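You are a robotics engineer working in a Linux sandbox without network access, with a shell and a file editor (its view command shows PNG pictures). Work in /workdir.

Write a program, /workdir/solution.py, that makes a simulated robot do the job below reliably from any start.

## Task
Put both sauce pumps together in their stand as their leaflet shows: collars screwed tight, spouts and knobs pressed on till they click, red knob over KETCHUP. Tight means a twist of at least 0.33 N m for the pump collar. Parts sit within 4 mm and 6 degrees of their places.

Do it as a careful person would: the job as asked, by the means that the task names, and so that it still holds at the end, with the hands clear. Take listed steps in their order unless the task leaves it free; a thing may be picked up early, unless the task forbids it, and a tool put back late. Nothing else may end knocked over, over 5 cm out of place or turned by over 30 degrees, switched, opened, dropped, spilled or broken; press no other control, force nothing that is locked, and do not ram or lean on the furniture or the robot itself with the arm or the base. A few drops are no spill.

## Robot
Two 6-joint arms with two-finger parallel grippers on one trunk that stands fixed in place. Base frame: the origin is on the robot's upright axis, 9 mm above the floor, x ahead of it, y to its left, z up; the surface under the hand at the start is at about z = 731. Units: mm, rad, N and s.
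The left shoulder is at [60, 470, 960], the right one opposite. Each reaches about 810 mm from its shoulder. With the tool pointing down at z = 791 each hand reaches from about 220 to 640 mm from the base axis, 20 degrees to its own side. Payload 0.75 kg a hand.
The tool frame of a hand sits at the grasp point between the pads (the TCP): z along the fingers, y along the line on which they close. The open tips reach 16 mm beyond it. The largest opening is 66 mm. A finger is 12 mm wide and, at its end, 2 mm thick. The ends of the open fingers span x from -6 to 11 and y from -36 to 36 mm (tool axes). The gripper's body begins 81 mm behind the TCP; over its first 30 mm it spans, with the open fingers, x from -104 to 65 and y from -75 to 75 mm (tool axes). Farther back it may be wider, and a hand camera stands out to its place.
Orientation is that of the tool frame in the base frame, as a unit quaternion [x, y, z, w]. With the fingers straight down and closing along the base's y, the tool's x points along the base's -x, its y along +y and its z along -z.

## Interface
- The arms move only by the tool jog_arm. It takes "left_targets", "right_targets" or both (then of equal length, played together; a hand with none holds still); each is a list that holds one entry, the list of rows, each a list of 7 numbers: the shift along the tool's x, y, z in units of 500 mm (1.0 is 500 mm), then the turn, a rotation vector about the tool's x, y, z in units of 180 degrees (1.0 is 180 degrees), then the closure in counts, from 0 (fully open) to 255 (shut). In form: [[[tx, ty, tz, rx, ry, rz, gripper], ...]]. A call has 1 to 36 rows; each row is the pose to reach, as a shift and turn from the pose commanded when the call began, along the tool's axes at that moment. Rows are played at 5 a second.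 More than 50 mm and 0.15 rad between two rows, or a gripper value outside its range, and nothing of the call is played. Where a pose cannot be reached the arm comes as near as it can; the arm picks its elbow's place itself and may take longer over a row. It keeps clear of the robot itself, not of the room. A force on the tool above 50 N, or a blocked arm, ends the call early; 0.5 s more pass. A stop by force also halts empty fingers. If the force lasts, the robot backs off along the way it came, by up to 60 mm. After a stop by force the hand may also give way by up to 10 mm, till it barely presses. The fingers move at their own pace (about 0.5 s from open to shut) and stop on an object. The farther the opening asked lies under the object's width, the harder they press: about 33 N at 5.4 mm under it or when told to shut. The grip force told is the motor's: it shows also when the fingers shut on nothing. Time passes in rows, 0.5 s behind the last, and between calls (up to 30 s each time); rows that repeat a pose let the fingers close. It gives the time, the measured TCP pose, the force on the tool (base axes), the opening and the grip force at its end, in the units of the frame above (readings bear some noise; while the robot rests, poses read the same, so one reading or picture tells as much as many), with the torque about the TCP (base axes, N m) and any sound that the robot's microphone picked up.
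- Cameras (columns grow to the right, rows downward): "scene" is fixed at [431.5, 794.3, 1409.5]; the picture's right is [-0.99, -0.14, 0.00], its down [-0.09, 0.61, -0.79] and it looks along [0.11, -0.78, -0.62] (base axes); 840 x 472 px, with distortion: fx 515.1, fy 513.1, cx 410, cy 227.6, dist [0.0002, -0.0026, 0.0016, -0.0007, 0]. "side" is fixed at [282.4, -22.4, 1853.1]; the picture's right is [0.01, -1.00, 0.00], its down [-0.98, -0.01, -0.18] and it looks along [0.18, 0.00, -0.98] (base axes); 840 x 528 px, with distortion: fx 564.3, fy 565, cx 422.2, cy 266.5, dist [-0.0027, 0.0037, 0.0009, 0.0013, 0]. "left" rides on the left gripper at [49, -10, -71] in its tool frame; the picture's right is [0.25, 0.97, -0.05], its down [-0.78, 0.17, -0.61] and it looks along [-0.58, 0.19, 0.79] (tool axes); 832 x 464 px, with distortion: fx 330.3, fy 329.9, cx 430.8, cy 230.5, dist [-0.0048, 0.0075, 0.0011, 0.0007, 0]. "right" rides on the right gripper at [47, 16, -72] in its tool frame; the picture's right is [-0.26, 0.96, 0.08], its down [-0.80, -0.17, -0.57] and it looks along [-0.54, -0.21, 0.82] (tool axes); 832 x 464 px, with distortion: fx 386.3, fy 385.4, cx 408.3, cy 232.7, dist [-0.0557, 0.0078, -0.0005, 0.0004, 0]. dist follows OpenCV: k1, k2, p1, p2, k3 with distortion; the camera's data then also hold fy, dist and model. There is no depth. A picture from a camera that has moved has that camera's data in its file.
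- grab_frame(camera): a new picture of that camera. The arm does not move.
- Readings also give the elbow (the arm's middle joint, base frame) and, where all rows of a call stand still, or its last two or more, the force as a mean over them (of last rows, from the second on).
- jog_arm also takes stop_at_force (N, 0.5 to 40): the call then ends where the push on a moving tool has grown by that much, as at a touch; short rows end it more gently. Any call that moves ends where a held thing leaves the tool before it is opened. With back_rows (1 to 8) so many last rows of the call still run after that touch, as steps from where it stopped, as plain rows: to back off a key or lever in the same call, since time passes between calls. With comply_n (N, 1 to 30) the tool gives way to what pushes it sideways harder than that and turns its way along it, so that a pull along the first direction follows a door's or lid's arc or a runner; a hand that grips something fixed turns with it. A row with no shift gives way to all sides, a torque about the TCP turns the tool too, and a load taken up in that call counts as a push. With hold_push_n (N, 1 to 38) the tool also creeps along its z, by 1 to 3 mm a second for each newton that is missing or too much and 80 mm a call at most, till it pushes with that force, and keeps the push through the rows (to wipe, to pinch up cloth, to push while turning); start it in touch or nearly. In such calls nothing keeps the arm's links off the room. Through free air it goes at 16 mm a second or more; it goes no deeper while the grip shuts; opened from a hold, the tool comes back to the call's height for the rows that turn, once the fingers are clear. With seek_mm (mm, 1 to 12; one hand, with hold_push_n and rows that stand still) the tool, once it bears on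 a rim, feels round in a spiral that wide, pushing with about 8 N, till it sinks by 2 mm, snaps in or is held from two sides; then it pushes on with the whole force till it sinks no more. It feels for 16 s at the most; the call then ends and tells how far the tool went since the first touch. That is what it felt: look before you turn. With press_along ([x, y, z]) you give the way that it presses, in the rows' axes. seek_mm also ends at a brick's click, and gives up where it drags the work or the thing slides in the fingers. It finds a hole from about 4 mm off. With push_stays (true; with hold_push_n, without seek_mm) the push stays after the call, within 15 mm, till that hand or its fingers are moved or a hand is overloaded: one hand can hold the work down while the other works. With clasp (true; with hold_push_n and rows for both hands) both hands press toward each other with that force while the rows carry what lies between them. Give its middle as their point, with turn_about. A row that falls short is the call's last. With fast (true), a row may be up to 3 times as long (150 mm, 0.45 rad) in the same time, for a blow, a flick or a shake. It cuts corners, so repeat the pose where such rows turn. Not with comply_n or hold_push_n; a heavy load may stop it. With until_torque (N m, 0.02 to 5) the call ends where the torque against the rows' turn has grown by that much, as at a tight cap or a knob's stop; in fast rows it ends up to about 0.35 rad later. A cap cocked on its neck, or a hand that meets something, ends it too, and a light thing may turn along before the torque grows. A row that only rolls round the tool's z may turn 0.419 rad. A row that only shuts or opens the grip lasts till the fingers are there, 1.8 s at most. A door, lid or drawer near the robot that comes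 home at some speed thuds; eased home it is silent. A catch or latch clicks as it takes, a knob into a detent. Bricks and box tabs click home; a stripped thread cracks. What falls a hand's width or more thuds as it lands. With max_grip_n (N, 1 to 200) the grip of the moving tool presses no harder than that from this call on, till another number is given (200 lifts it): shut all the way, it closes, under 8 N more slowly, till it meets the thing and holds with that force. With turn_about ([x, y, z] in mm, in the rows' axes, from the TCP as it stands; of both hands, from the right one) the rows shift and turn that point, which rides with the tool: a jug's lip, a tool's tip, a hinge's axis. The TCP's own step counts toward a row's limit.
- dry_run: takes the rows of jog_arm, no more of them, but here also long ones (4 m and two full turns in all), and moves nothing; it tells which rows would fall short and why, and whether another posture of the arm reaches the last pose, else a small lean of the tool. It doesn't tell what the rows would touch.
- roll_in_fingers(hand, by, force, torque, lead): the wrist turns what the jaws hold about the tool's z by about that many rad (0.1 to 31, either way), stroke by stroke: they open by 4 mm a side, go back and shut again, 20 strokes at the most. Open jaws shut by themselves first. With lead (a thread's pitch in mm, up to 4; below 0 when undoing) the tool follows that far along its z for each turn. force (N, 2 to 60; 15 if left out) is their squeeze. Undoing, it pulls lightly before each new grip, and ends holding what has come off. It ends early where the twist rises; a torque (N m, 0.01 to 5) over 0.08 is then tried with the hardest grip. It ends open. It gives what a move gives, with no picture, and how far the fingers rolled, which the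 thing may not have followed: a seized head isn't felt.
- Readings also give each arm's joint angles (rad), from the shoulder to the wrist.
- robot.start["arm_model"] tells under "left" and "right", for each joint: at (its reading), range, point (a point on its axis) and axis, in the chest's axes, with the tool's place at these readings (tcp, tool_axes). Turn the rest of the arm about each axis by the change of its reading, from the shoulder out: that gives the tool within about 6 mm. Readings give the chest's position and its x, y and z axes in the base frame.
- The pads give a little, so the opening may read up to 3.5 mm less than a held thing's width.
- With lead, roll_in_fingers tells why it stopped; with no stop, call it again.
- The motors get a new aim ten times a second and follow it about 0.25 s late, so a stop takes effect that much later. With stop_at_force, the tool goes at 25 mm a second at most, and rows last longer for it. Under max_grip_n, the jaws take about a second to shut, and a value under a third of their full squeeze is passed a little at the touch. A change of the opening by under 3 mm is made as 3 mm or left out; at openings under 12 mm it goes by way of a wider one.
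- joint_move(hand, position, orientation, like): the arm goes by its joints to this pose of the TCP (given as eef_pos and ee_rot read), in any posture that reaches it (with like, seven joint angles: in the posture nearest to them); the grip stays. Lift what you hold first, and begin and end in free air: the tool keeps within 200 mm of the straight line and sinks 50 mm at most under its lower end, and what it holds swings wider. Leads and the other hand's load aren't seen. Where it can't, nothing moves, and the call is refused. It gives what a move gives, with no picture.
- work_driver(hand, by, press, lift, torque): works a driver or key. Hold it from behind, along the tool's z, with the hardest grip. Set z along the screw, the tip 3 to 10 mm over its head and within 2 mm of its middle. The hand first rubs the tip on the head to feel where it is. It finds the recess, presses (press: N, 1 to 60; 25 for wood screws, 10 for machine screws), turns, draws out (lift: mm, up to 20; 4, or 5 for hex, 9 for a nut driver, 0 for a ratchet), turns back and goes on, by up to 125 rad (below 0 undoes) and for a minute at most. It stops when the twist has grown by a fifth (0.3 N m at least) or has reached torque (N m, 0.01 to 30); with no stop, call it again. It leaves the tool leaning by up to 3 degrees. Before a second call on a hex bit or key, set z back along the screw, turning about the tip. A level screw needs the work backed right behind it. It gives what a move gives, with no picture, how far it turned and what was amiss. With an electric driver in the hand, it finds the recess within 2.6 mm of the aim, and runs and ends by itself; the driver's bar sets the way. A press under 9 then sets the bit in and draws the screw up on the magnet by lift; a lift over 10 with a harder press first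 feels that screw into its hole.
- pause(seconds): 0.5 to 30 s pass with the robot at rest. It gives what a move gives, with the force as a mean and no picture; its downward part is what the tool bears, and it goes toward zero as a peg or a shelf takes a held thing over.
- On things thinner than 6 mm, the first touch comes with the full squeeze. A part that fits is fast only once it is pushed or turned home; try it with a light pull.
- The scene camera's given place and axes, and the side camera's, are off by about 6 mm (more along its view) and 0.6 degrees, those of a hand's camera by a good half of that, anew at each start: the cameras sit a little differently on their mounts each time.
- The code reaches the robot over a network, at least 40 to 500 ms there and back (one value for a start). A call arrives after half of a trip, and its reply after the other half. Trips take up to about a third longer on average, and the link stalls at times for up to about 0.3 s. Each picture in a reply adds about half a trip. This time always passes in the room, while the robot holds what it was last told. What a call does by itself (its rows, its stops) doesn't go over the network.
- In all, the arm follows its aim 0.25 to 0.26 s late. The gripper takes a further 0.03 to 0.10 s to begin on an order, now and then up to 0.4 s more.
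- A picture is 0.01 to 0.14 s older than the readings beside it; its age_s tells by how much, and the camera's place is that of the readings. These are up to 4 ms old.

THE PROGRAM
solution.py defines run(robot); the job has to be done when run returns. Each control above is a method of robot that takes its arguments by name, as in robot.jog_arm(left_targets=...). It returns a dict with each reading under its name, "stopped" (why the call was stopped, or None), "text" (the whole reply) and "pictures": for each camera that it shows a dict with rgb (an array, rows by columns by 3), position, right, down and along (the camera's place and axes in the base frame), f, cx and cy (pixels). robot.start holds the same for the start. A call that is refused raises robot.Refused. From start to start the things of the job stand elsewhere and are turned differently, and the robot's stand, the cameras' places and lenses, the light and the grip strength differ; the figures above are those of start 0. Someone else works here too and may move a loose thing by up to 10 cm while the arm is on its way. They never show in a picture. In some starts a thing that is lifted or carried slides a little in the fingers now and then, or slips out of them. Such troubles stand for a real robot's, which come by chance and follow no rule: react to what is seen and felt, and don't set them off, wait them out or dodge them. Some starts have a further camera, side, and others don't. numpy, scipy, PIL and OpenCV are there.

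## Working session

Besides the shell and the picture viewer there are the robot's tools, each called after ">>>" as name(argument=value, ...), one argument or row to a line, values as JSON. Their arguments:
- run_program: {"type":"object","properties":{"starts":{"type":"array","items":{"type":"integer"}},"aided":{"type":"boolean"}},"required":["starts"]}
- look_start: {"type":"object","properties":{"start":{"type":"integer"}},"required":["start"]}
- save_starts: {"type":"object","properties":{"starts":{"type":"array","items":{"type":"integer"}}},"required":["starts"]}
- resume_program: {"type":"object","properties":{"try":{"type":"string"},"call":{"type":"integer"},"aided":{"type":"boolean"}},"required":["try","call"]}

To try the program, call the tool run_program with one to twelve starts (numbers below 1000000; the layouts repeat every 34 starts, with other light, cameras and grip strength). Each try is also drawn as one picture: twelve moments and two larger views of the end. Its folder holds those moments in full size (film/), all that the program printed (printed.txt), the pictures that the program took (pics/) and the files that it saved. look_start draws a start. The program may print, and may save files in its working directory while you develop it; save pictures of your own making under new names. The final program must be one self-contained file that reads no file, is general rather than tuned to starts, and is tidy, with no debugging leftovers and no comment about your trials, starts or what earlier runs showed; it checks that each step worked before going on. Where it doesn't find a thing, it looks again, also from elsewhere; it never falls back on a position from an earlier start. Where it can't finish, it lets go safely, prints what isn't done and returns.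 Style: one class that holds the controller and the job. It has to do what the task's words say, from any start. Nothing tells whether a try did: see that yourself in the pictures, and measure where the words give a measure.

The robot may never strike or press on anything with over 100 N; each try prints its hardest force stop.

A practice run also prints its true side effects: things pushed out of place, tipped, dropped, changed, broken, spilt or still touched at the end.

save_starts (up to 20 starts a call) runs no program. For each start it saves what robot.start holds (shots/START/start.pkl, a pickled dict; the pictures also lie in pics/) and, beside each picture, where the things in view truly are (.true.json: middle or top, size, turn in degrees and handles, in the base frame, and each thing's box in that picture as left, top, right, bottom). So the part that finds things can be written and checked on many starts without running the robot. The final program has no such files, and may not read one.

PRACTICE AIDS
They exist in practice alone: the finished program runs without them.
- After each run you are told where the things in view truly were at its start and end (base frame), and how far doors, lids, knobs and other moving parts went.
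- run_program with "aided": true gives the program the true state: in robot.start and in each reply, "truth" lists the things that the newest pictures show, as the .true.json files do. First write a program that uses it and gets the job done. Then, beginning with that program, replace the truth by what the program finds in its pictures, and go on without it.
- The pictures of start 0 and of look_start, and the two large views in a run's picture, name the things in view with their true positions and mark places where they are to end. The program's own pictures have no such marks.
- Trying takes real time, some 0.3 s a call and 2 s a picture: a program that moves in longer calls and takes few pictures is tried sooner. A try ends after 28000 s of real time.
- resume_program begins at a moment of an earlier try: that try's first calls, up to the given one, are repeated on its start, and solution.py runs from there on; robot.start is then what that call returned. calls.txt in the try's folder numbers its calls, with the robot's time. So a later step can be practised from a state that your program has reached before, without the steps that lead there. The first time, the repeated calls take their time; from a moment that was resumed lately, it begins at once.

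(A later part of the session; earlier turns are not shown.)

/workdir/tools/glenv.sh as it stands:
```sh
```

>>> run_program(
  starts=[214,204,206,209,212,215,218,220,223,226,232,233],
  aided=true,
)

```text
start 214: the program ran to its end; ended at 1940 s after 1115 calls; force stops 0; side effects: none; picture: runs/030_start214/film.png
truly, at the start (base frame, mm): drip pan middle [467.0, 265.0, 762.0], turned 88.0 degrees; drip grate middle [436.0, -100.0, 758.0], turned -98.0 degrees; pump barrel middle [551.0, 242.0, 801.0], turned -124.0 degrees; valve ball middle [608.0, 151.0, 763.0], turned -49.0 degrees; pump spring middle [442.0, 43.0, 779.0], turned -5.0 degrees; pump plunger middle [634.0, 386.0, 791.0], turned 148.0 degrees; sauce jar middle [673.0, 186.0, 800.0], turned 107.0 degrees; pump lid middle [662.0, 314.0, 767.0], turned 97.0 degrees; pump barrel middle [484.0, -212.0, 801.0], turned 33.0 degrees; valve ball middle [495.0, -133.0, 763.0], turned -90.0 degrees; pump spring middle [441.0, -342.0, 779.0], turned 94.0 degrees; pump plunger middle [580.0, -201.0, 791.0], turned 9.0 degrees; sauce jar middle [683.0, -183.0, 800.0], turned 104.0 degrees; pump lid middle [681.0, -306.0, 767.0], turned -99.0 degrees; pump collar middle [541.0, 175.0, 768.0], turned 154.0 degrees; pump spout middle [451.0, 384.0, 758.0], turned -61.0 degrees
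truly, at the end (base frame, mm): drip pan middle [518.0, -2.0, 770.0], turned 90.0 degrees; drip grate middle [516.0, -3.0, 775.0], turned -90.0 degrees; pump plunger middle [624.0, 52.0, 878.0], turned 175.0 degrees; sauce jar middle [607.0, 52.0, 807.0], turned 88.0 degrees; pump lid middle [607.0, 52.0, 858.0], turned -92.0 degrees; pump plunger middle [625.0, -53.0, 878.0], turned -41.0 degrees; sauce jar middle [607.0, -52.0, 807.0], turned 88.0 degrees; pump lid middle [607.0, -52.0, 858.0], turned -93.0 degrees; pump collar middle [624.0, 52.0, 870.0], turned -49.0 degrees; pump spout middle [549.0, 54.0, 883.0], turned -91.0 degrees; red pump knob middle [626.0, 52.0, 915.0], turned 80.0 degrees; pump collar middle [625.0, -53.0, 870.0], turned 46.0 degrees; pump spout middle [550.0, -50.0, 883.0], turned -92.0 degrees; yellow pump knob middle [626.0, -53.0, 915.0], turned -142.0 degrees
Trouble: the right arm was stopped in row 5 (right hand): the held thing left the tool; t
Trouble: the lid has moved
Trouble: the ball cannot be reached
Trouble: the ball cannot be reached
Trouble: the ball cannot be reached
Trouble: the way to the ball is blocked
Trouble: the way to the ball is blocked
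Trouble: the left arm does not reach that far
Trouble: the left arm was stopped in row 15 (left hand): the held thing left the tool; th
Both pumps are put together.
calls 1114 time 1940 cpu 271 seated 20

start 204: the program ran to its end; ended at 1361 s after 848 calls; force stops 0; side effects: none; picture: runs/030_start204/film.png
truly, at the start (base frame, mm): drip pan middle [483.0, 221.0, 748.0], turned 78.0 degrees; drip grate middle [415.0, -66.0, 744.0], turned -91.0 degrees; pump barrel middle [589.0, 131.0, 786.0], turned -64.0 degrees; valve ball middle [507.0, 343.0, 748.0], turned 171.0 degrees; pump spring middle [583.0, 291.0, 765.0], turned 81.0 degrees; pump plunger middle [601.0, 235.0, 775.0], turned -122.0 degrees; sauce jar middle [683.0, 137.0, 785.0], turned 72.0 degrees; pump lid middle [676.0, 259.0, 753.0], turned -180.0 degrees; pump barrel middle [401.0, -295.0, 786.0], turned -55.0 degrees; valve ball middle [548.0, -343.0, 748.0], turned -131.0 degrees; pump spring middle [410.0, -198.0, 765.0], turned 139.0 degrees; pump plunger middle [497.0, -260.0, 775.0], turned -22.0 degrees; sauce jar middle [617.0, -223.0, 785.0], turned 69.0 degrees; pump lid middle [624.0, -354.0, 753.0], turned 3.0 degrees; pump collar middle [531.0, 147.0, 753.0], turned 67.0 degrees; pump spout middle [586.0, 340.0, 747.0], turned 145.0 degrees
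truly, at the end (base frame, mm): drip pan middle [502.0, -27.0, 755.0], turned 84.0 degrees; drip grate middle [502.0, -28.0, 760.0], turned -97.0 degrees; pump barrel middle [612.0, 14.0, 818.0], turned -39.0 degrees; valve ball middle [612.0, 14.0, 787.0], turned -157.0 degrees; pump spring middle [612.0, 14.0, 804.0], turned 42.0 degrees; pump plunger middle [611.0, 14.0, 862.0], turned -70.0 degrees; sauce jar middle [595.0, 16.0, 792.0], turned 83.0 degrees; pump lid middle [595.0, 17.0, 842.0], turned -97.0 degrees; pump barrel middle [603.0, -90.0, 818.0], turned 4.0 degrees; valve ball middle [603.0, -90.0, 787.0], turned -38.0 degrees; pump spring middle [603.0, -90.0, 804.0], turned 65.0 degrees; pump plunger middle [603.0, -91.0, 862.0], turned 39.0 degrees; sauce jar middle [585.0, -87.0, 792.0], turned 82.0 degrees; pump lid middle [585.0, -88.0, 842.0], turned -99.0 degrees; pump collar middle [611.0, 15.0, 854.0], turned -158.0 degrees; pump spout middle [538.0, 24.0, 867.0], turned -96.0 degrees
Both pumps are put together.
calls 846 time 1361 cpu 161 seated 20

start 206: the program ran to its end; ended at 1657 s after 892 calls; force stops 0; side effects: none; picture: runs/030_start206/film.png
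truly, at the start (base frame, mm): drip pan middle [458.0, 159.0, 755.0], turned 76.0 degrees; drip grate middle [386.0, -369.0, 756.0], turned -98.0 degrees; pump barrel middle [574.0, 74.0, 794.0], turned -76.0 degrees; valve ball middle [637.0, 257.0, 756.0], turned 109.0 degrees; pump spring middle [551.0, 264.0, 773.0], turned 114.0 degrees; pump plunger middle [515.0, 271.0, 784.0], turned 76.0 degrees; sauce jar middle [668.0, 51.0, 793.0], turned 82.0 degrees; pump lid middle [676.0, 173.0, 760.0], turned 175.0 degrees; pump barrel middle [404.0, -87.0, 794.0], turned -177.0 degrees; valve ball middle [487.0, -429.0, 756.0], turned -20.0 degrees; pump spring middle [469.0, -307.0, 773.0], turned 156.0 degrees; pump plunger middle [425.0, -243.0, 784.0], turned -159.0 degrees; sauce jar middle [606.0, -324.0, 793.0], turned 84.0 degrees; pump lid middle [596.0, -458.0, 760.0], turned -147.0 degrees; pump collar middle [510.0, 78.0, 761.0], turned -178.0 degrees; pump spout middle [589.0, 208.0, 755.0], turned -6.0 degrees
truly, at the end (base frame, mm): drip pan middle [469.0, -115.0, 763.0], turned 83.0 degrees; drip grate middle [469.0, -116.0, 768.0], turned -97.0 degrees; pump plunger middle [582.0, -78.0, 872.0], turned 60.0 degrees; sauce jar middle [565.0, -74.0, 801.0], turned -99.0 degrees; pump lid middle [565.0, -74.0, 852.0], turned -100.0 degrees; pump plunger middle [569.0, -181.0, 872.0], turned -164.0 degrees; sauce jar middle [553.0, -178.0, 801.0], turned 81.0 degrees; pump lid middle [551.0, -179.0, 852.0], turned -99.0 degrees; pump collar middle [582.0, -77.0, 864.0], turned -4.0 degrees; pump spout middle [507.0, -66.0, 877.0], turned -96.0 degrees; red pump knob middle [581.0, -78.0, 909.0], turned -146.0 degrees; pump collar middle [569.0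, -182.0, 864.0], turned -164.0 degrees; pump spout middle [494.0, -170.0, 877.0], turned -98.0 degrees; yellow pump knob middle [569.0, -179.0, 909.0], turned -2.0 degrees
Trouble: the spring has moved
Trouble: the left arm was stopped in row 6 (left hand): the held thing left the tool; the
Both pumps are put together.
calls 891 time 1657 cpu 178 seated 20

start 209: the program ran to its end; ended at 1452 s after 864 calls; force stops 0; side effects: none; picture: runs/030_start209/film.png
truly, at the start (base frame, mm): drip pan middle [396.0, 92.0, 755.0], turned 94.0 degrees; drip grate middle [444.0, -414.0, 756.0], turned 94.0 degrees; pump barrel middle [531.0, 33.0, 796.0], turned -81.0 degrees; valve ball middle [413.0, 221.0, 756.0], turned 66.0 degrees; pump spring middle [397.0, -41.0, 773.0], turned 130.0 degrees; pump plunger middle [553.0, 137.0, 785.0], turned -167.0 degrees; sauce jar middle [623.0, 84.0, 794.0], turned -49.0 degrees; pump lid middle [625.0, 236.0, 761.0], turned -112.0 degrees; pump barrel middle [406.0, -218.0, 796.0], turned -96.0 degrees; valve ball middle [462.0, -538.0, 756.0], turned -130.0 degrees; pump spring middle [567.0, -410.0, 773.0], turned 52.0 degrees; pump plunger middle [411.0, -159.0, 785.0], turned -56.0 degrees; sauce jar middle [640.0, -329.0, 794.0], turned 149.0 degrees; pump lid middle [661.0, -466.0, 761.0], turned 67.0 degrees; pump collar middle [468.0, 57.0, 761.0], turned -129.0 degrees; pump spout middle [491.0, 203.0, 755.0], turned 4.0 degrees
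truly, at the end (base frame, mm): drip pan middle [472.0, -146.0, 763.0], turned 95.0 degrees; drip grate middle [473.0, -148.0, 768.0], turned 95.0 degrees; pump barrel middle [579.0, -84.0, 829.0], turned -89.0 degrees; valve ball middle [579.0, -84.0, 796.0], turned 79.0 degrees; pump spring middle [579.0, -84.0, 815.0], turned 138.0 degrees; pump plunger middle [579.0, -84.0, 876.0], turned 164.0 degrees; sauce jar middle [561.0, -85.0, 802.0], turned -87.0 degrees; pump lid middle [561.0, -85.0, 854.0], turned -88.0 degrees; pump barrel middle [585.0, -193.0, 829.0], turned -117.0 degrees; valve ball middle [585.0, -193.0, 796.0], turned 88.0 degrees; pump spring middle [585.0, -193.0, 815.0], turned 64.0 degrees; pump plunger middle [585.0, -193.0, 876.0], turned -79.0 degrees; sauce jar middle [569.0, -192.0, 802.0], turned 94.0 degrees; pump lid middle [567.0, -193.0, 854.0], turned -86.0 degrees; pump collar middle [579.0, -84.0, 867.0], turned 18.0 degrees; pump spout middle [502.0, -88.0, 880.0], turned -85.0 degrees
Both pumps are put together.
calls 863 time 1452 cpu 159 seated 20

start 212: the program ran to its end; ended at 566 s after 278 calls; force stops 0; side effects: none; picture: runs/030_start212/film.png
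truly, at the start (base frame, mm): drip pan middle [491.0, 259.0, 757.0], turned 82.0 degrees; drip grate middle [412.0, -260.0, 758.0], turned 75.0 degrees; pump barrel middle [600.0, 181.0, 796.0], turned -38.0 degrees; valve ball middle [581.0, 292.0, 758.0], turned 122.0 degrees; pump spring middle [615.0, 302.0, 774.0], turned 69.0 degrees; pump plunger middle [570.0, 224.0, 785.0], turned -49.0 degrees; sauce jar middle [690.0, 157.0, 794.0], turned 102.0 degrees; pump lid middle [704.0, 271.0, 762.0], turned -172.0 degrees; pump barrel middle [439.0, -109.0, 796.0], turned 120.0 degrees; valve ball middle [479.0, -251.0, 758.0], turned -60.0 degrees; pump spring middle [521.0, -394.0, 774.0], turned -110.0 degrees; pump plunger middle [567.0, -224.0, 785.0], turned -50.0 degrees; sauce jar middle [656.0, -215.0, 794.0], turned -26.0 degrees; pump lid middle [638.0, -355.0, 762.0], turned 98.0 degrees; pump collar middle [544.0, 144.0, 763.0], turned -114.0 degrees; pump spout middle [595.0, 337.0, 778.0], turned -95.0 degrees
truly, at the end (base frame, mm): drip pan middle [510.0, -13.0, 765.0], turned 85.0 degrees; drip grate middle [508.0, -14.0, 769.0], turned 85.0 degrees; pump barrel middle [600.0, 181.0, 796.0], turned -38.0 degrees; valve ball middle [581.0, 292.0, 758.0], turned 122.0 degrees; pump spring middle [615.0, 302.0, 774.0], turned 69.0 degrees; pump plunger middle [570.0, 224.0, 785.0], turned -49.0 degrees; sauce jar middle [603.0, 32.0, 802.0], turned 84.0 degrees; pump lid middle [704.0, 271.0, 762.0], turned -172.0 degrees; pump barrel middle [439.0, -109.0, 796.0], turned 120.0 degrees; valve ball middle [479.0, -251.0, 758.0], turned -60.0 degrees; pump spring middle [521.0, -394.0, 774.0], turned -110.0 degrees; pump plunger middle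 [323.0, -33.0, 776.0], turned -5.0 degrees; sauce jar middle [656.0, -215.0, 794.0], turned -26.0 degrees; pump lid middle [334.0, -225.0, 753.0], turned 145.0 degrees; pump collar middle [544.0, 144.0, 763.0], turned -114.0 degrees; pump spout middle [595.0, 337.0, 777.0], turned -95.0 degrees
Trouble: the pan has slid in the grip
Trouble: the pan has slid in the grip
Trouble: the jar has moved
Trouble: the jar has moved
Trouble: the jar has moved
Trouble: the jar has moved
Trouble: the jar has moved
Trouble: the jar has moved
Trouble: the jar has moved
Trouble: the jar has moved
Trouble: the jar has moved
Trouble: the jar has moved
Not done: jar, lid, lid, barrel, barrel, ball, ball, spring, spring, plunger, plunger, collar, collar, knob, knob, spout, spout
calls 278 time 566 cpu 185 seated 3

start 215: the program ran to its end; ended at 2475 s after 1039 calls; force stops 0; side effects: sp collar k is still touched; picture: runs/030_start215/film.png
truly, at the start (base frame, mm): drip pan middle [364.0, 297.0, 755.0], turned -102.0 degrees; drip grate middle [398.0, -85.0, 752.0], turned 97.0 degrees; pump barrel middle [521.0, 196.0, 795.0], turned -167.0 degrees; valve ball middle [502.0, 383.0, 757.0], turned -150.0 degrees; pump spring middle [538.0, 292.0, 773.0], turned 12.0 degrees; pump plunger middle [434.0, 242.0, 784.0], turned -1.0 degrees; sauce jar middle [610.0, 193.0, 793.0], turned 76.0 degrees; pump lid middle [607.0, 330.0, 761.0], turned 97.0 degrees; pump barrel middle [467.0, -151.0, 795.0], turned 91.0 degrees; valve ball middle [413.0, -262.0, 757.0], turned 84.0 degrees; pump spring middle [562.0, -132.0, 773.0], turned -9.0 degrees; pump plunger middle [495.0, -342.0, 784.0], turned 164.0 degrees; sauce jar middle [640.0, -186.0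, 793.0], turned -106.0 degrees; pump lid middle [651.0, -310.0, 761.0], turned 90.0 degrees; pump collar middle [471.0, 164.0, 762.0], turned -137.0 degrees; pump spout middle [493.0, 333.0, 756.0], turned 7.0 degrees
truly, at the end (base frame, mm): drip pan middle [479.0, -4.0, 763.0], turned -88.0 degrees; drip grate middle [477.0, -6.0, 768.0], turned 92.0 degrees; pump barrel middle [536.0, 74.0, 831.0], turned -18.0 degrees; pump plunger middle [532.0, 78.0, 875.0], turned 119.0 degrees; sauce jar middle [567.0, 51.0, 801.0], turned 91.0 degrees; pump lid middle [551.0, 81.0, 855.0], turned 105.0 degrees; pump barrel middle [367.0, 11.0, 780.0], turned -154.0 degrees; pump plunger middle [391.0, -7.0, 813.0], turned -101.0 degrees; sauce jar middle [566.0, -55.0, 801.0], turned -89.0 degrees; pump lid middle [390.0, -6.0, 787.0], turned 51.0 degrees; pump collar middle [533.0, 78.0, 867.0], turned -179.0 degrees; pump spout middle [493.0, 333.0, 756.0], turned 7.0 degrees; red pump knob middle [495.0, -257.0, 763.0], turned 61.0 degrees; pump collar middle [386.0, -4.0, 808.0], turned 34.0 degrees; pump spout middle [556.0, -300.0, 756.0], turned -62.0 degrees; yellow pump knob middle [408.0, 131.0, 763.0], turned 103.0 degrees
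Trouble: the right arm was stopped in row 19 (right hand): the held thing left the tool; 
Trouble: the collar is not in its place
Trouble: the right arm does not reach that far
Trouble: the collar sits badly in the hand
Trouble: the collar is not in its place
Trouble: the collar cannot be reached
Trouble: the left arm was stopped in row 1 (left hand): the held thing left the tool; the
dev limit
calls 1038 time 2475 cpu 324 seated 16

start 218: the program ran to its end; ended at 1900 s after 1027 calls; force stops 0; side effects: none; picture: runs/030_start218/film.png
truly, at the start (base frame, mm): drip pan middle [370.0, 161.0, 754.0], turned 87.0 degrees; drip grate middle [446.0, -303.0, 755.0], turned 86.0 degrees; pump barrel middle [521.0, 110.0, 792.0], turned 46.0 degrees; valve ball middle [444.0, 67.0, 755.0], turned -177.0 degrees; pump spring middle [433.0, 202.0, 771.0], turned -6.0 degrees; pump plunger middle [515.0, 170.0, 782.0], turned 123.0 degrees; sauce jar middle [600.0, 145.0, 791.0], turned -160.0 degrees; pump lid middle [601.0, 258.0, 759.0], turned 110.0 degrees; pump barrel middle [407.0, -155.0, 792.0], turned -76.0 degrees; valve ball middle [491.0, -494.0, 745.0], turned 47.0 degrees; pump spring middle [548.0, -353.0, 771.0], turned 39.0 degrees; pump plunger middle [498.0, -396.0, 782.0], turned -70.0 degrees; sauce jar middle [632.0, -239.0, 791.0], turned 159.0 degrees; pump lid middle [635.0, -365.0, 759.0], turned 87.0 degrees; pump collar middle [445.0, 121.0, 760.0], turned -16.0 degrees; pump spout middle [484.0, 295.0, 774.0], turned -85.0 degrees
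truly, at the end (base frame, mm): drip pan middle [466.0, -60.0, 761.0], turned 94.0 degrees; drip grate middle [464.0, -60.0, 766.0], turned 94.0 degrees; pump plunger middle [564.0, -2.0, 868.0], turned 58.0 degrees; sauce jar middle [548.0, -3.0, 798.0], turned -86.0 degrees; pump lid middle [547.0, -4.0, 848.0], turned -87.0 degrees; pump plunger middle [571.0, -106.0, 868.0], turned -82.0 degrees; sauce jar middle [555.0, -105.0, 798.0], turned 93.0 degrees; pump lid middle [554.0, -106.0, 848.0], turned -87.0 degrees; pump collar middle [564.0, -3.0, 860.0], turned -54.0 degrees; pump spout middle [491.0, -7.0, 872.0], turned -87.0 degrees; red pump knob middle [564.0, -1.0, 903.0], turned 105.0 degrees; pump collar middle [571.0, -105.0, 860.0], turned -109.0 degrees; pump spout middle [498.0, -109.0, 872.0], turned -87.0 degrees; yellow pump knob middle [569.0, -107.0, 903.0], turned 145.0 degrees
Trouble: the grate has slid in the grip
Trouble: the grate has slid in the grip
Trouble: the spout is not in its place
Trouble: the spout is pushed aside
Trouble: the spout sits badly in the hand
Trouble: the spout does not go in
Both pumps are put together.
calls 1027 time 1900 cpu 207 seated 20

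start 220: the program ran to its end; ended at 1495 s after 826 calls; force stops 0; side effects: none; picture: runs/030_start220/film.png
truly, at the start (base frame, mm): drip pan middle [416.0, 311.0, 755.0], turned 93.0 degrees; drip grate middle [411.0, -165.0, 756.0], turned 85.0 degrees; pump barrel middle [555.0, 260.0, 794.0], turned -155.0 degrees; valve ball middle [560.0, 308.0, 756.0], turned -1.0 degrees; pump spring middle [464.0, -317.0, 772.0], turned -149.0 degrees; pump plunger middle [494.0, 375.0, 783.0], turned -124.0 degrees; sauce jar middle [641.0, 252.0, 793.0], turned -87.0 degrees; pump lid middle [629.0, 400.0, 760.0], turned 86.0 degrees; pump barrel middle [544.0, -205.0, 794.0], turned 174.0 degrees; valve ball middle [472.0, -260.0, 756.0], turned 0.0 degrees; pump spring middle [440.0, -293.0, 772.0], turned 140.0 degrees; pump plunger middle [406.0, 165.0, 783.0], turned 125.0 degrees; sauce jar middle [627.0, -128.0, 793.0], turned 136.0 degrees; pump lid middle [655.0, -280.0, 760.0], turned -93.0 degrees; pump collar middle [481.0, 248.0, 761.0], turned 24.0 degrees; pump spout middle [510.0, 422.0, 776.0], turned -87.0 degrees
truly, at the end (base frame, mm): drip pan middle [476.0, 56.0, 762.0], turned 93.0 degrees; drip grate middle [477.0, 54.0, 767.0], turned 93.0 degrees; pump barrel middle [581.0, 114.0, 827.0], turned -178.0 degrees; valve ball middle [581.0, 114.0, 795.0], turned -56.0 degrees; pump spring middle [587.0, 7.0, 813.0], turned 145.0 degrees; pump plunger middle [581.0, 113.0, 872.0], turned 172.0 degrees; sauce jar middle [564.0, 112.0, 800.0], turned -89.0 degrees; pump lid middle [564.0, 113.0, 852.0], turned -89.0 degrees; pump barrel middle [587.0, 8.0, 827.0], turned 83.0 degrees; valve ball middle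 [587.0, 8.0, 795.0], turned -47.0 degrees; pump spring middle [581.0, 114.0, 813.0], turned 139.0 degrees; pump plunger middle [587.0, 6.0, 872.0], turned 113.0 degrees; sauce jar middle [568.0, 6.0, 800.0], turned 91.0 degrees; pump lid middle [570.0, 6.0, 852.0], turned -89.0 degrees; pump collar middle [581.0, 113.0, 864.0], turned 153.0 degrees; pump spout middle [506.0, 112.0, 877.0], turned -89.0 degrees
Both pumps are put together.
calls 826 time 1495 cpu 154 seated 20

start 223: the program ran to its end; ended at 1790 s after 862 calls; force stops 1, the hardest at 50 N; side effects: none; picture: runs/030_start223/film.png
truly, at the start (base frame, mm): drip pan middle [365.0, 337.0, 753.0], turned 95.0 degrees; drip grate middle [419.0, -232.0, 754.0], turned 94.0 degrees; pump barrel middle [464.0, 196.0, 794.0], turned 60.0 degrees; valve ball middle [381.0, 214.0, 754.0], turned 64.0 degrees; pump spring middle [488.0, 358.0, 771.0], turned 70.0 degrees; pump plunger middle [511.0, 279.0, 783.0], turned 167.0 degrees; sauce jar middle [606.0, 236.0, 792.0], turned 112.0 degrees; pump lid middle [593.0, 354.0, 759.0], turned 88.0 degrees; pump barrel middle [537.0, -134.0, 794.0], turned 123.0 degrees; valve ball middle [440.0, -335.0, 754.0], turned 10.0 degrees; pump spring middle [562.0, -231.0, 771.0], turned 31.0 degrees; pump plunger middle [390.0, -81.0, 783.0], turned -45.0 degrees; sauce jar middle [629.0, -130.0, 792.0], turned -76.0 degrees; pump lid middle [656.0, -292.0, 759.0], turned 17.0 degrees; pump collar middle [377.0, 7.0, 760.0], turned 30.0 degrees; pump spout middle [456.0, 400.0, 754.0], turned -137.0 degrees
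truly, at the end (base frame, mm): drip pan middle [452.0, 36.0, 761.0], turned 94.0 degrees; drip grate middle [452.0, 35.0, 766.0], turned 93.0 degrees; pump barrel middle [561.0, 95.0, 828.0], turned 47.0 degrees; valve ball middle [561.0, 95.0, 795.0], turned 75.0 degrees; pump spring middle [561.0, 95.0, 813.0], turned 83.0 degrees; pump plunger middle [561.0, 95.0, 874.0], turned 146.0 degrees; sauce jar middle [542.0, 95.0, 800.0], turned 92.0 degrees; pump lid middle [542.0, 95.0, 853.0], turned -90.0 degrees; pump barrel middle [567.0, -10.0, 828.0], turned 79.0 degrees; valve ball middle [567.0, -10.0, 795.0], turned -128.0 degrees; pump spring middle [567.0, -11.0, 813.0], turned -8.0 degrees; pump plunger middle [567.0, -10.0, 874.0], turned -53.0 degrees; sauce jar middle [549.0, -12.0, 800.0], turned -88.0 degrees; pump lid middle [549.0, -11.0, 853.0], turned -88.0 degrees; pump collar middle [560.0, 95.0, 866.0], turned -131.0 degrees; pump spout middle [482.0, 94.0, 879.0], turned -88.0 degrees
Trouble: the left arm was stopped in row 3 (left hand): the force on the tool passed its 
Both pumps are put together.
calls 862 time 1790 cpu 147 seated 20

start 226: the program ran to its end; ended at 1450 s after 892 calls; force stops 0; side effects: none; picture: runs/030_start226/film.png
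truly, at the start (base frame, mm): drip pan middle [448.0, 210.0, 751.0], turned -93.0 degrees; drip grate middle [454.0, -288.0, 752.0], turned 91.0 degrees; pump barrel middle [422.0, 82.0, 789.0], turned 135.0 degrees; valve ball middle [560.0, 157.0, 752.0], turned 126.0 degrees; pump spring middle [490.0, 125.0, 768.0], turned -29.0 degrees; pump plunger middle [441.0, 329.0, 778.0], turned -33.0 degrees; sauce jar middle [637.0, 162.0, 787.0], turned 30.0 degrees; pump lid middle [635.0, 295.0, 756.0], turned 107.0 degrees; pump barrel middle [424.0, -133.0, 789.0], turned 122.0 degrees; valve ball middle [518.0, -326.0, 752.0], turned 151.0 degrees; pump spring middle [559.0, -166.0, 768.0], turned -28.0 degrees; pump plunger middle [551.0, -383.0, 778.0], turned 110.0 degrees; sauce jar middle [639.0, -216.0, 787.0], turned -6.0 degrees; pump lid middle [677.0, -342.0, 756.0], turned -174.0 degrees; pump collar middle [415.0, 6.0, 757.0], turned 25.0 degrees; pump spout middle [522.0, 337.0, 751.0], turned 2.0 degrees
truly, at the end (base frame, mm): drip pan middle [494.0, -40.0, 758.0], turned -89.0 degrees; drip grate middle [492.0, -40.0, 763.0], turned 91.0 degrees; pump barrel middle [598.0, 17.0, 821.0], turned 150.0 degrees; valve ball middle [598.0, 17.0, 789.0], turned 152.0 degrees; pump spring middle [597.0, 17.0, 807.0], turned 18.0 degrees; pump plunger middle [597.0, 16.0, 864.0], turned -27.0 degrees; sauce jar middle [581.0, 15.0, 795.0], turned 90.0 degrees; pump lid middle [580.0, 16.0, 844.0], turned -90.0 degrees; pump barrel middle [600.0, -88.0, 821.0], turned 145.0 degrees; valve ball middle [600.0, -88.0, 789.0], turned 142.0 degrees; pump spring middle [600.0, -88.0, 807.0], turned -84.0 degrees; pump plunger middle [599.0, -88.0,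 864.0], turned 88.0 degrees; sauce jar middle [583.0, -87.0, 795.0], turned 89.0 degrees; pump lid middle [582.0, -87.0, 844.0], turned -91.0 degrees; pump collar middle [597.0, 17.0, 856.0], turned 0.0 degrees; pump spout middle [524.0, 16.0, 868.0], turned -88.0 degrees
Trouble: the spout is not in the grip
Trouble: the spout is not in the grip
Trouble: the spout is not in the grip
Both pumps are put together.
calls 891 time 1450 cpu 167 seated 20

start 232: the program ran to its end; ended at 1576 s after 818 calls; force stops 0; side effects: none; picture: runs/030_start232/film.png
truly, at the start (base frame, mm): drip pan middle [430.0, 243.0, 751.0], turned 94.0 degrees; drip grate middle [466.0, -273.0, 752.0], turned 94.0 degrees; pump barrel middle [422.0, -63.0, 791.0], turned -74.0 degrees; valve ball middle [501.0, 305.0, 752.0], turned -79.0 degrees; pump spring middle [491.0, 266.0, 769.0], turned 16.0 degrees; pump plunger middle [537.0, 246.0, 780.0], turned -121.0 degrees; sauce jar middle [632.0, 187.0, 789.0], turned 124.0 degrees; pump lid middle [622.0, 319.0, 756.0], turned 175.0 degrees; pump barrel middle [516.0, -160.0, 791.0], turned -96.0 degrees; valve ball middle [530.0, -328.0, 756.0], turned -86.0 degrees; pump spring middle [585.0, -241.0, 769.0], turned -80.0 degrees; pump plunger middle [460.0, -405.0, 780.0], turned 86.0 degrees; sauce jar middle [663.0, -175.0, 789.0], turned 111.0 degrees; pump lid middle [679.0, -355.0, 756.0], turned 63.0 degrees; pump collar middle [513.0, 164.0, 757.0], turned 97.0 degrees; pump spout middle [518.0, 336.0, 751.0], turned 171.0 degrees
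truly, at the end (base frame, mm): drip pan middle [498.0, -13.0, 759.0], turned 94.0 degrees; drip grate middle [500.0, -11.0, 764.0], turned 94.0 degrees; pump barrel middle [603.0, 47.0, 824.0], turned -94.0 degrees; valve ball middle [603.0, 47.0, 791.0], turned 29.0 degrees; pump spring middle [603.0, 47.0, 810.0], turned 68.0 degrees; pump plunger middle [603.0, 47.0, 870.0], turned 157.0 degrees; sauce jar middle [585.0, 47.0, 797.0], turned 92.0 degrees; pump lid middle [585.0, 48.0, 848.0], turned -89.0 degrees; pump barrel middle [609.0, -58.0, 824.0], turned -170.0 degrees; valve ball middle [609.0, -58.0, 791.0], turned -148.0 degrees; pump spring middle [609.0, -58.0, 810.0], turned -39.0 degrees; pump plunger middle [607.0, -58.0, 869.0], turned 132.0 degrees; sauce jar middle [592.0, -58.0, 797.0], turned 92.0 degrees; pump lid middle [591.0, -59.0, 848.0], turned -88.0 degrees; pump collar middle [602.0, 48.0, 861.0], turned 129.0 degrees; pump spout middle [526.0, 45.0, 874.0], turned -87.0 degrees
Both pumps are put together.
calls 817 time 1576 cpu 177 seated 20

start 233: the program ran to its end; ended at 1359 s after 797 calls; force stops 0; side effects: none; picture: runs/030_start233/film.png
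truly, at the start (base frame, mm): drip pan middle [360.0, 248.0, 752.0], turned 92.0 degrees; drip grate middle [385.0, -38.0, 748.0], turned 100.0 degrees; pump barrel middle [509.0, 244.0, 790.0], turned 96.0 degrees; valve ball middle [397.0, 423.0, 753.0], turned -111.0 degrees; pump spring middle [431.0, 253.0, 769.0], turned 12.0 degrees; pump plunger middle [496.0, 328.0, 780.0], turned 48.0 degrees; sauce jar middle [598.0, 261.0, 788.0], turned 113.0 degrees; pump lid middle [578.0, 375.0, 757.0], turned -73.0 degrees; pump barrel middle [538.0, -84.0, 790.0], turned 50.0 degrees; valve ball middle [569.0, -184.0, 753.0], turned 176.0 degrees; pump spring middle [422.0, -205.0, 769.0], turned 180.0 degrees; pump plunger middle [421.0, -270.0, 780.0], turned 56.0 degrees; sauce jar middle [637.0, -113.0, 788.0], turned 76.0 degrees; pump lid middle [643.0, -238.0, 757.0], turned -29.0 degrees; pump collar middle [374.0, 110.0, 758.0], turned 20.0 degrees; pump spout middle [471.0, 430.0, 772.0], turned -85.0 degrees
truly, at the end (base frame, mm): drip pan middle [455.0, 72.0, 759.0], turned 96.0 degrees; drip grate middle [455.0, 73.0, 764.0], turned 95.0 degrees; pump barrel middle [554.0, 132.0, 822.0], turned 87.0 degrees; valve ball middle [554.0, 132.0, 791.0], turned -134.0 degrees; pump spring middle [554.0, 132.0, 808.0], turned 3.0 degrees; pump plunger middle [554.0, 132.0, 866.0], turned 17.0 degrees; sauce jar middle [538.0, 132.0, 796.0], turned 93.0 degrees; pump lid middle [537.0, 132.0, 845.0], turned -87.0 degrees; pump barrel middle [565.0, 30.0, 822.0], turned 29.0 degrees; valve ball middle [565.0, 30.0, 791.0], turned -174.0 degrees; pump spring middle [565.0, 31.0, 808.0], turned -130.0 degrees; pump plunger middle [566.0, 31.0, 866.0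], turned 25.0 degrees; sauce jar middle [547.0, 31.0, 796.0], turned 93.0 degrees; pump lid middle [548.0, 30.0, 845.0], turned -87.0 degrees; pump collar middle [554.0, 133.0, 858.0], turned 175.0 degrees; pump spout middle [481.0, 129.0, 870.0], turned -86.0 degrees
Trouble: the spout is not in the grip
Both pumps are put together.
calls 797 time 1358 cpu 142 seated 20
```

```bash
cd /workdir && . tools/env.sh; ts_ 030_212 105 175 170 | head -90
```

```text
106 look R L stand 0.58 sta1:0.40 pan23:0.42 gra24:0.51 held [513.3 -10.4 780.1] tilt 20.0 yaw -5.4
107 glide R [504.8 -7.3 797.6] t22 a22 err [-0.5 -2.2 -2.4] F [-8.5 -7.9 2.1] w 39.9
109 look R L stand 0.60 sta1:0.43 pan23:0.38 gra24:0.54 plu33:0.58 bal42:0.26 held [512.7 -12.1 769.9] tilt 19.7 yaw -5.3
110 glide R [504.9 -7.6 797.1] t22 a22 err [-0. -0.5 -1.5] F [1.4 1.7 -3.7] w 39.9
111 open_to R 50.33 -> 49.8
112 glide R [491.1 -10. 837.2] t22 a22 err [0.5 0.8 1.2] F [9.1 11.7 -1.8] w 49.8
112 check_seat grate#24 R left
114 look R L stand 0.68 sta1:0.58 gra24:0.90 spr37:0.29 bal42:0.48
114 pose_in grate [0.2 -1.5 0.1 -2.1 -1. 1. ] 0.9008264462809917
114 real 8.1
114 put_in jar 1
114 pose_in jar [0.1 0.1 17.5 78.3 142.2 -8.2] 0.8072289156626506
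114 plan jar#25 arr(1, 4, 4) 4 -> {cost=2.94 arm=left grip=80 spot=None} 
114 pick L jar#25 80
114 park right
117 look L stand 0.93 jar25:0.97
118 glide L [675.5 200.1 859. ] t40 a13 err [-0.1 0.7 0.2] F [-9.4 6.2 2.1] w 13.3
119 look L stand 0.85 jar25:0.84
120 glide L [680.7 201. 844.1] t40 a13 err [0.3 -0.9 0.6] F [-12.5 6.9 1.4] w 13.3
121 open_to L 0.00 -> 1.9
122 glide L [680.7 201. 879.1] t40 a13 err [-1.2 1.6 -4.5] F [0.4 -0.2 -4.9] w 1.9
123 look L stand 0.90 jar25:0.92 held [691.4 164.3 778.9] tilt 1.2 yaw 13.3
123 insert L jar#1
127 look L R stand 0.60 sta1:0.47 jar25:0.56 jar26:0.51 bar29:0.50 held [605.2 35.4 842.3] tilt 0.8 yaw -4.8
128 glide L [606.8 75.1 928.4] t40 a-7 err [0.5 -1.5 2.3] F [7.9 -7.2 -0.9] w 1.9
129 glide L [606.8 75.1 928.4] t40 a-7 err [0.2 -0. -1.2] F [6.3 -6.6 -2.5] w 1.9
131 look L R stand 0.56 sta1:0.40 jar25:0.56 jar26:0.42 bar29:0.28 held [606.6 34.1 832.1] tilt 0.4 yaw -5.3
132 glide L [606.8 75. 917.9] t40 a-7 err [-0.5 -0.8 0.4] F [0.6 -0.8 1.7] w 1.9
134 look L R stand 0.62 sta1:0.50 jar25:0.62 jar26:0.42 held [605.6 33. 823.4] tilt 0.3 yaw -5.3
135 glide L [606.9 75. 905.6] t40 a-7 err [0.6 0.9 -1.3] F [3.4 -2.5 2. ] w 1.9
136 glide L [606.9 75. 852.4] t40 a-7 err [-0.3 1.6 1.6] F [0.8 -0.8 1.7] w 1.9
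137 open_to L 13.68 -> 14.1
138 glide L [592.3 78.4 891.5] t40 a-7 err [1.1 2.4 0.9] F [9. -8.4 -2. ] w 14.1
138 check_seat jar#25 L right
140 look L R stand 0.64 sta1:0.53 jar25:0.70 jar26:0.46
140 pose_in jar [-0.1 -0.3 -0.9 -0.6 1.9 -0.2] 0.7
140 real 9.0
140 put_in jar -1
140 pose_in jar [-0.1 0.2 69.4 79. -144.1 -7.8] 0.45901639344262296
140 plan jar#26 arr(1, 4, 4) 4 -> {cost=3.45 arm=right grip=109 spot=None} 
140 pick R jar#26 109
142 look R stand 0.12 sta1:0.00 jar25:0.00 jar26:0.38 lid28:0.00
143 glide R [693.4 -237.2 859.2] t40 a64 err [-0.6 1.7 -0. ] F [-14.1 -4.5 -0.1] w 14.1
144 look R stand 0.03 sta1:0.00 jar25:0.00 jar26:0.07 lid28:0.00
144 refit jar#26 0.00 [659.9 -211. 749.8] tilt 0.0 yaw 64.0
144 xx approach RuntimeError('the jar has moved')
144 xx pick RuntimeError('the jar has moved')
144 recover
144 seek jar#26
146 look scene side stand 0.74 jar25:0.16 plu34:0.52
148 look R stand 0.54 sta1:0.20 pan23:0.19
148 find jar#26 0.79 [660.3 -211.6 749.8] tilt 0.0 yaw 64.7
149 glide L [589.7 81. 901.7] t40 a-7 err [0.5 0.9 -0.6] F [9.3 -7.5 -2.6] w 14.1
151 look L stand 0.80 jar26:0.90
151 find jar#26 0.81 [660.1 -211.7 749.8] tilt 0.0 yaw 64.7 
151 pose_in jar [-0. 0. 69.8 78.7 -144. -8.2] 0.8089887640449438
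151 plan jar#26 arr(1, 4, 4) 6 -> {cost=4.05 arm=right grip=64 spot=None} 
151 pick R jar#26 64
153 look R stand 0.37 sta1:0.58 jar26:0.12
153 refit jar#26 0.00 [659.9 -211.6 749.8] tilt 0.0 yaw 64.7
153 xx approach RuntimeError('the jar has moved')
153 xx pick RuntimeError('the jar has moved')
153 recover
153 seek jar#26
155 look scene side stand 0.70 jar25:0.18 plu34:0.42
157 look R stand 0.53 sta1:0.22 pan23:0.20 spr38:0.40
157 find jar#26 0.79 [659.6 -211.7 749.8] tilt 0.0 yaw -115.4
159 look L stand 0.81 jar26:0.83
159 find jar#26 0.80 [659.9 -211.7 749.8] tilt 0.0 yaw -115.4 
159 pose_in jar [0. -0. 69.7 78.7 -144.2 -8.2] 0.797752808988764
159 plan jar#26 arr(1, 4, 4) 8 -> {cost=10.80 arm=right grip=111 spot=None} 
159 pick R jar#26 111
161 look R stand 0.07 sta1:0.00 jar25:0.00 jar26:0.20 lid28:0.00
161 xx approach RuntimeError('the jar has moved')
161 xx pick RuntimeError('the jar has moved')
161 recover
161 seek jar#26
163 look scene side stand 0.69 jar25:0.15 plu34:0.45
165 look R stand 0.52 sta1:0.19 pan23:0.15 gra24:0.58
165 find jar#26 0.77 [659.6 -211.9 749.8] tilt 0.0 yaw -115.4
166 look L stand 0.81 jar26:0.85
166 find jar#26 0.79 [659.8 -211.8 749.8] tilt 0.0 yaw -115.5 
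166 pose_in jar [0. -0. 69.6 78.7 -144.2 -8.2] 0.7865168539325843
166 plan plunger#34 arr(39, 4, 4) 4 -> {cost=0.54 arm=right grip=36 spot=None}
166 pick R plunger#34 36
168 look R stand 0.62 sta1:0.12 jar26:0.39 plu34:0.85
168 find stand#1 0.35 [602. -19.3 749.8] tilt 0.0 yaw -6.1
169 glide R [571.9 -220.8 829.2] t10 a10 err [1.4 0.4 -0.3] F [1.5 1.5 2.5] w 28.1
170 look R stand 0.66 sta1:0.48 jar26:0.26 plu34:0.62
171 glide R [573.7 -220.5 813.4] t10 a9 err [-0.9 -0.2 -0.2] F [-1.4 -0.6 2.7] w 28.1
```

```bash
cd /workdir && . tools/env.sh; tr_ 030_212 0 30 170 | grep "look\|find" | head -45; python tools/view.py 030_212 142,148,153 mode=ol cols=2 scale=.8
```

```text
4 find_stand left,right,scene,side
4 look side stand 0.63
4 look scene stand 0.61
4 look R stand 0.59 sta1:0.58
4 look L stand 0.61
4 look_round left
7 look L stand 0.78
9 look L stand 0.68
11 look L stand 0.60
13 look L stand 0.63
13 look_round right
16 look R stand 0.55 sta1:0.48
18 look R stand 0.51 sta1:0.42
20 look R stand 0.52 sta1:0.42
22 look R stand 0.62
22 find pan#23 0.83 [492.5 262. 751. ] tilt 0.0 yaw 172.5
22 find grate#24 0.78 [417.7 -257.6 751. ] tilt 0.0 yaw -14.5
22 find jar#25 0.72 [692.4 161.3 751. ] tilt 0.0 yaw -167.9
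22 find jar#26 0.60 [659.7 -211.1 751. ] tilt 0.0 yaw 64.7
22 find lid#27 0.87 [642.3 -350.8 751. ] tilt 0.0 yaw -171.3
22 find lid#28 0.86 [704.5 274.8 751. ] tilt 0.0 yaw -81.9
22 find barrel#29 0.80 [601.4 184.1 751. ] tilt 0.0 yaw -16.2
22 find barrel#30 0.48 [442.7 -106.6 751. ] tilt 0.0 yaw -12.9
22 find spout#31 0.75 [520.9 -311.1 761.5] tilt 92.0 yaw -18.2
22 find spout#32 0.67 [625.4 338.6 750.1] tilt 2.1 yaw -5.6
22 find plunger#33 0.76 [571.5 226.8 751. ] tilt 0.0 yaw 17.8
22 find plunger#34 0.64 [571.3 -220.6 751. ] tilt 0.0 yaw -5.4
22 find collar#35 0.75 [546.6 146.8 751. ] tilt 0.0 yaw 125.5
22 find collar#36 0.72 [439.4 -380.4 751. ] tilt 0.0 yaw -0.8
22 find spring#37 0.84 [615.7 305.8 750.5] tilt 0.0 yaw 23.8
22 find spring#38 0.75 [526.1 -391.3 750.5] tilt 0.0 yaw -94.5
22 find knob#39 0.86 [515.5 -192.6 751. ] tilt 0.0 yaw -73.1
22 find knob#40 0.82 [450.7 21. 751. ] tilt 0.0 yaw 59.3
22 find ball#41 0.81 [483. -247.9 751. ] tilt 0.0 yaw -5.1
22 find ball#42 0.85 [581.6 295.2 751.1] tilt 0.0 yaw -5.1
24 look L stand 0.57 sta1:0.35 pan23:0.98 bar29:0.25 spo31:0.26 plu33:0.59 spr38:0.12
24 find spring#38 0.00 [526.1 -391.4 750.6] tilt 0.0 yaw 88.3
26 look L stand 0.60 sta1:0.29 pan23:0.98 spo31:0.00 bal41:0.00
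26 find spout#31 0.36 [604.5 -315. 761.3] tilt 92.0 yaw 112.4
26 find ball#41 0.00 [483.6 -247.9 750.9] tilt 0.0 yaw -5.1 
```

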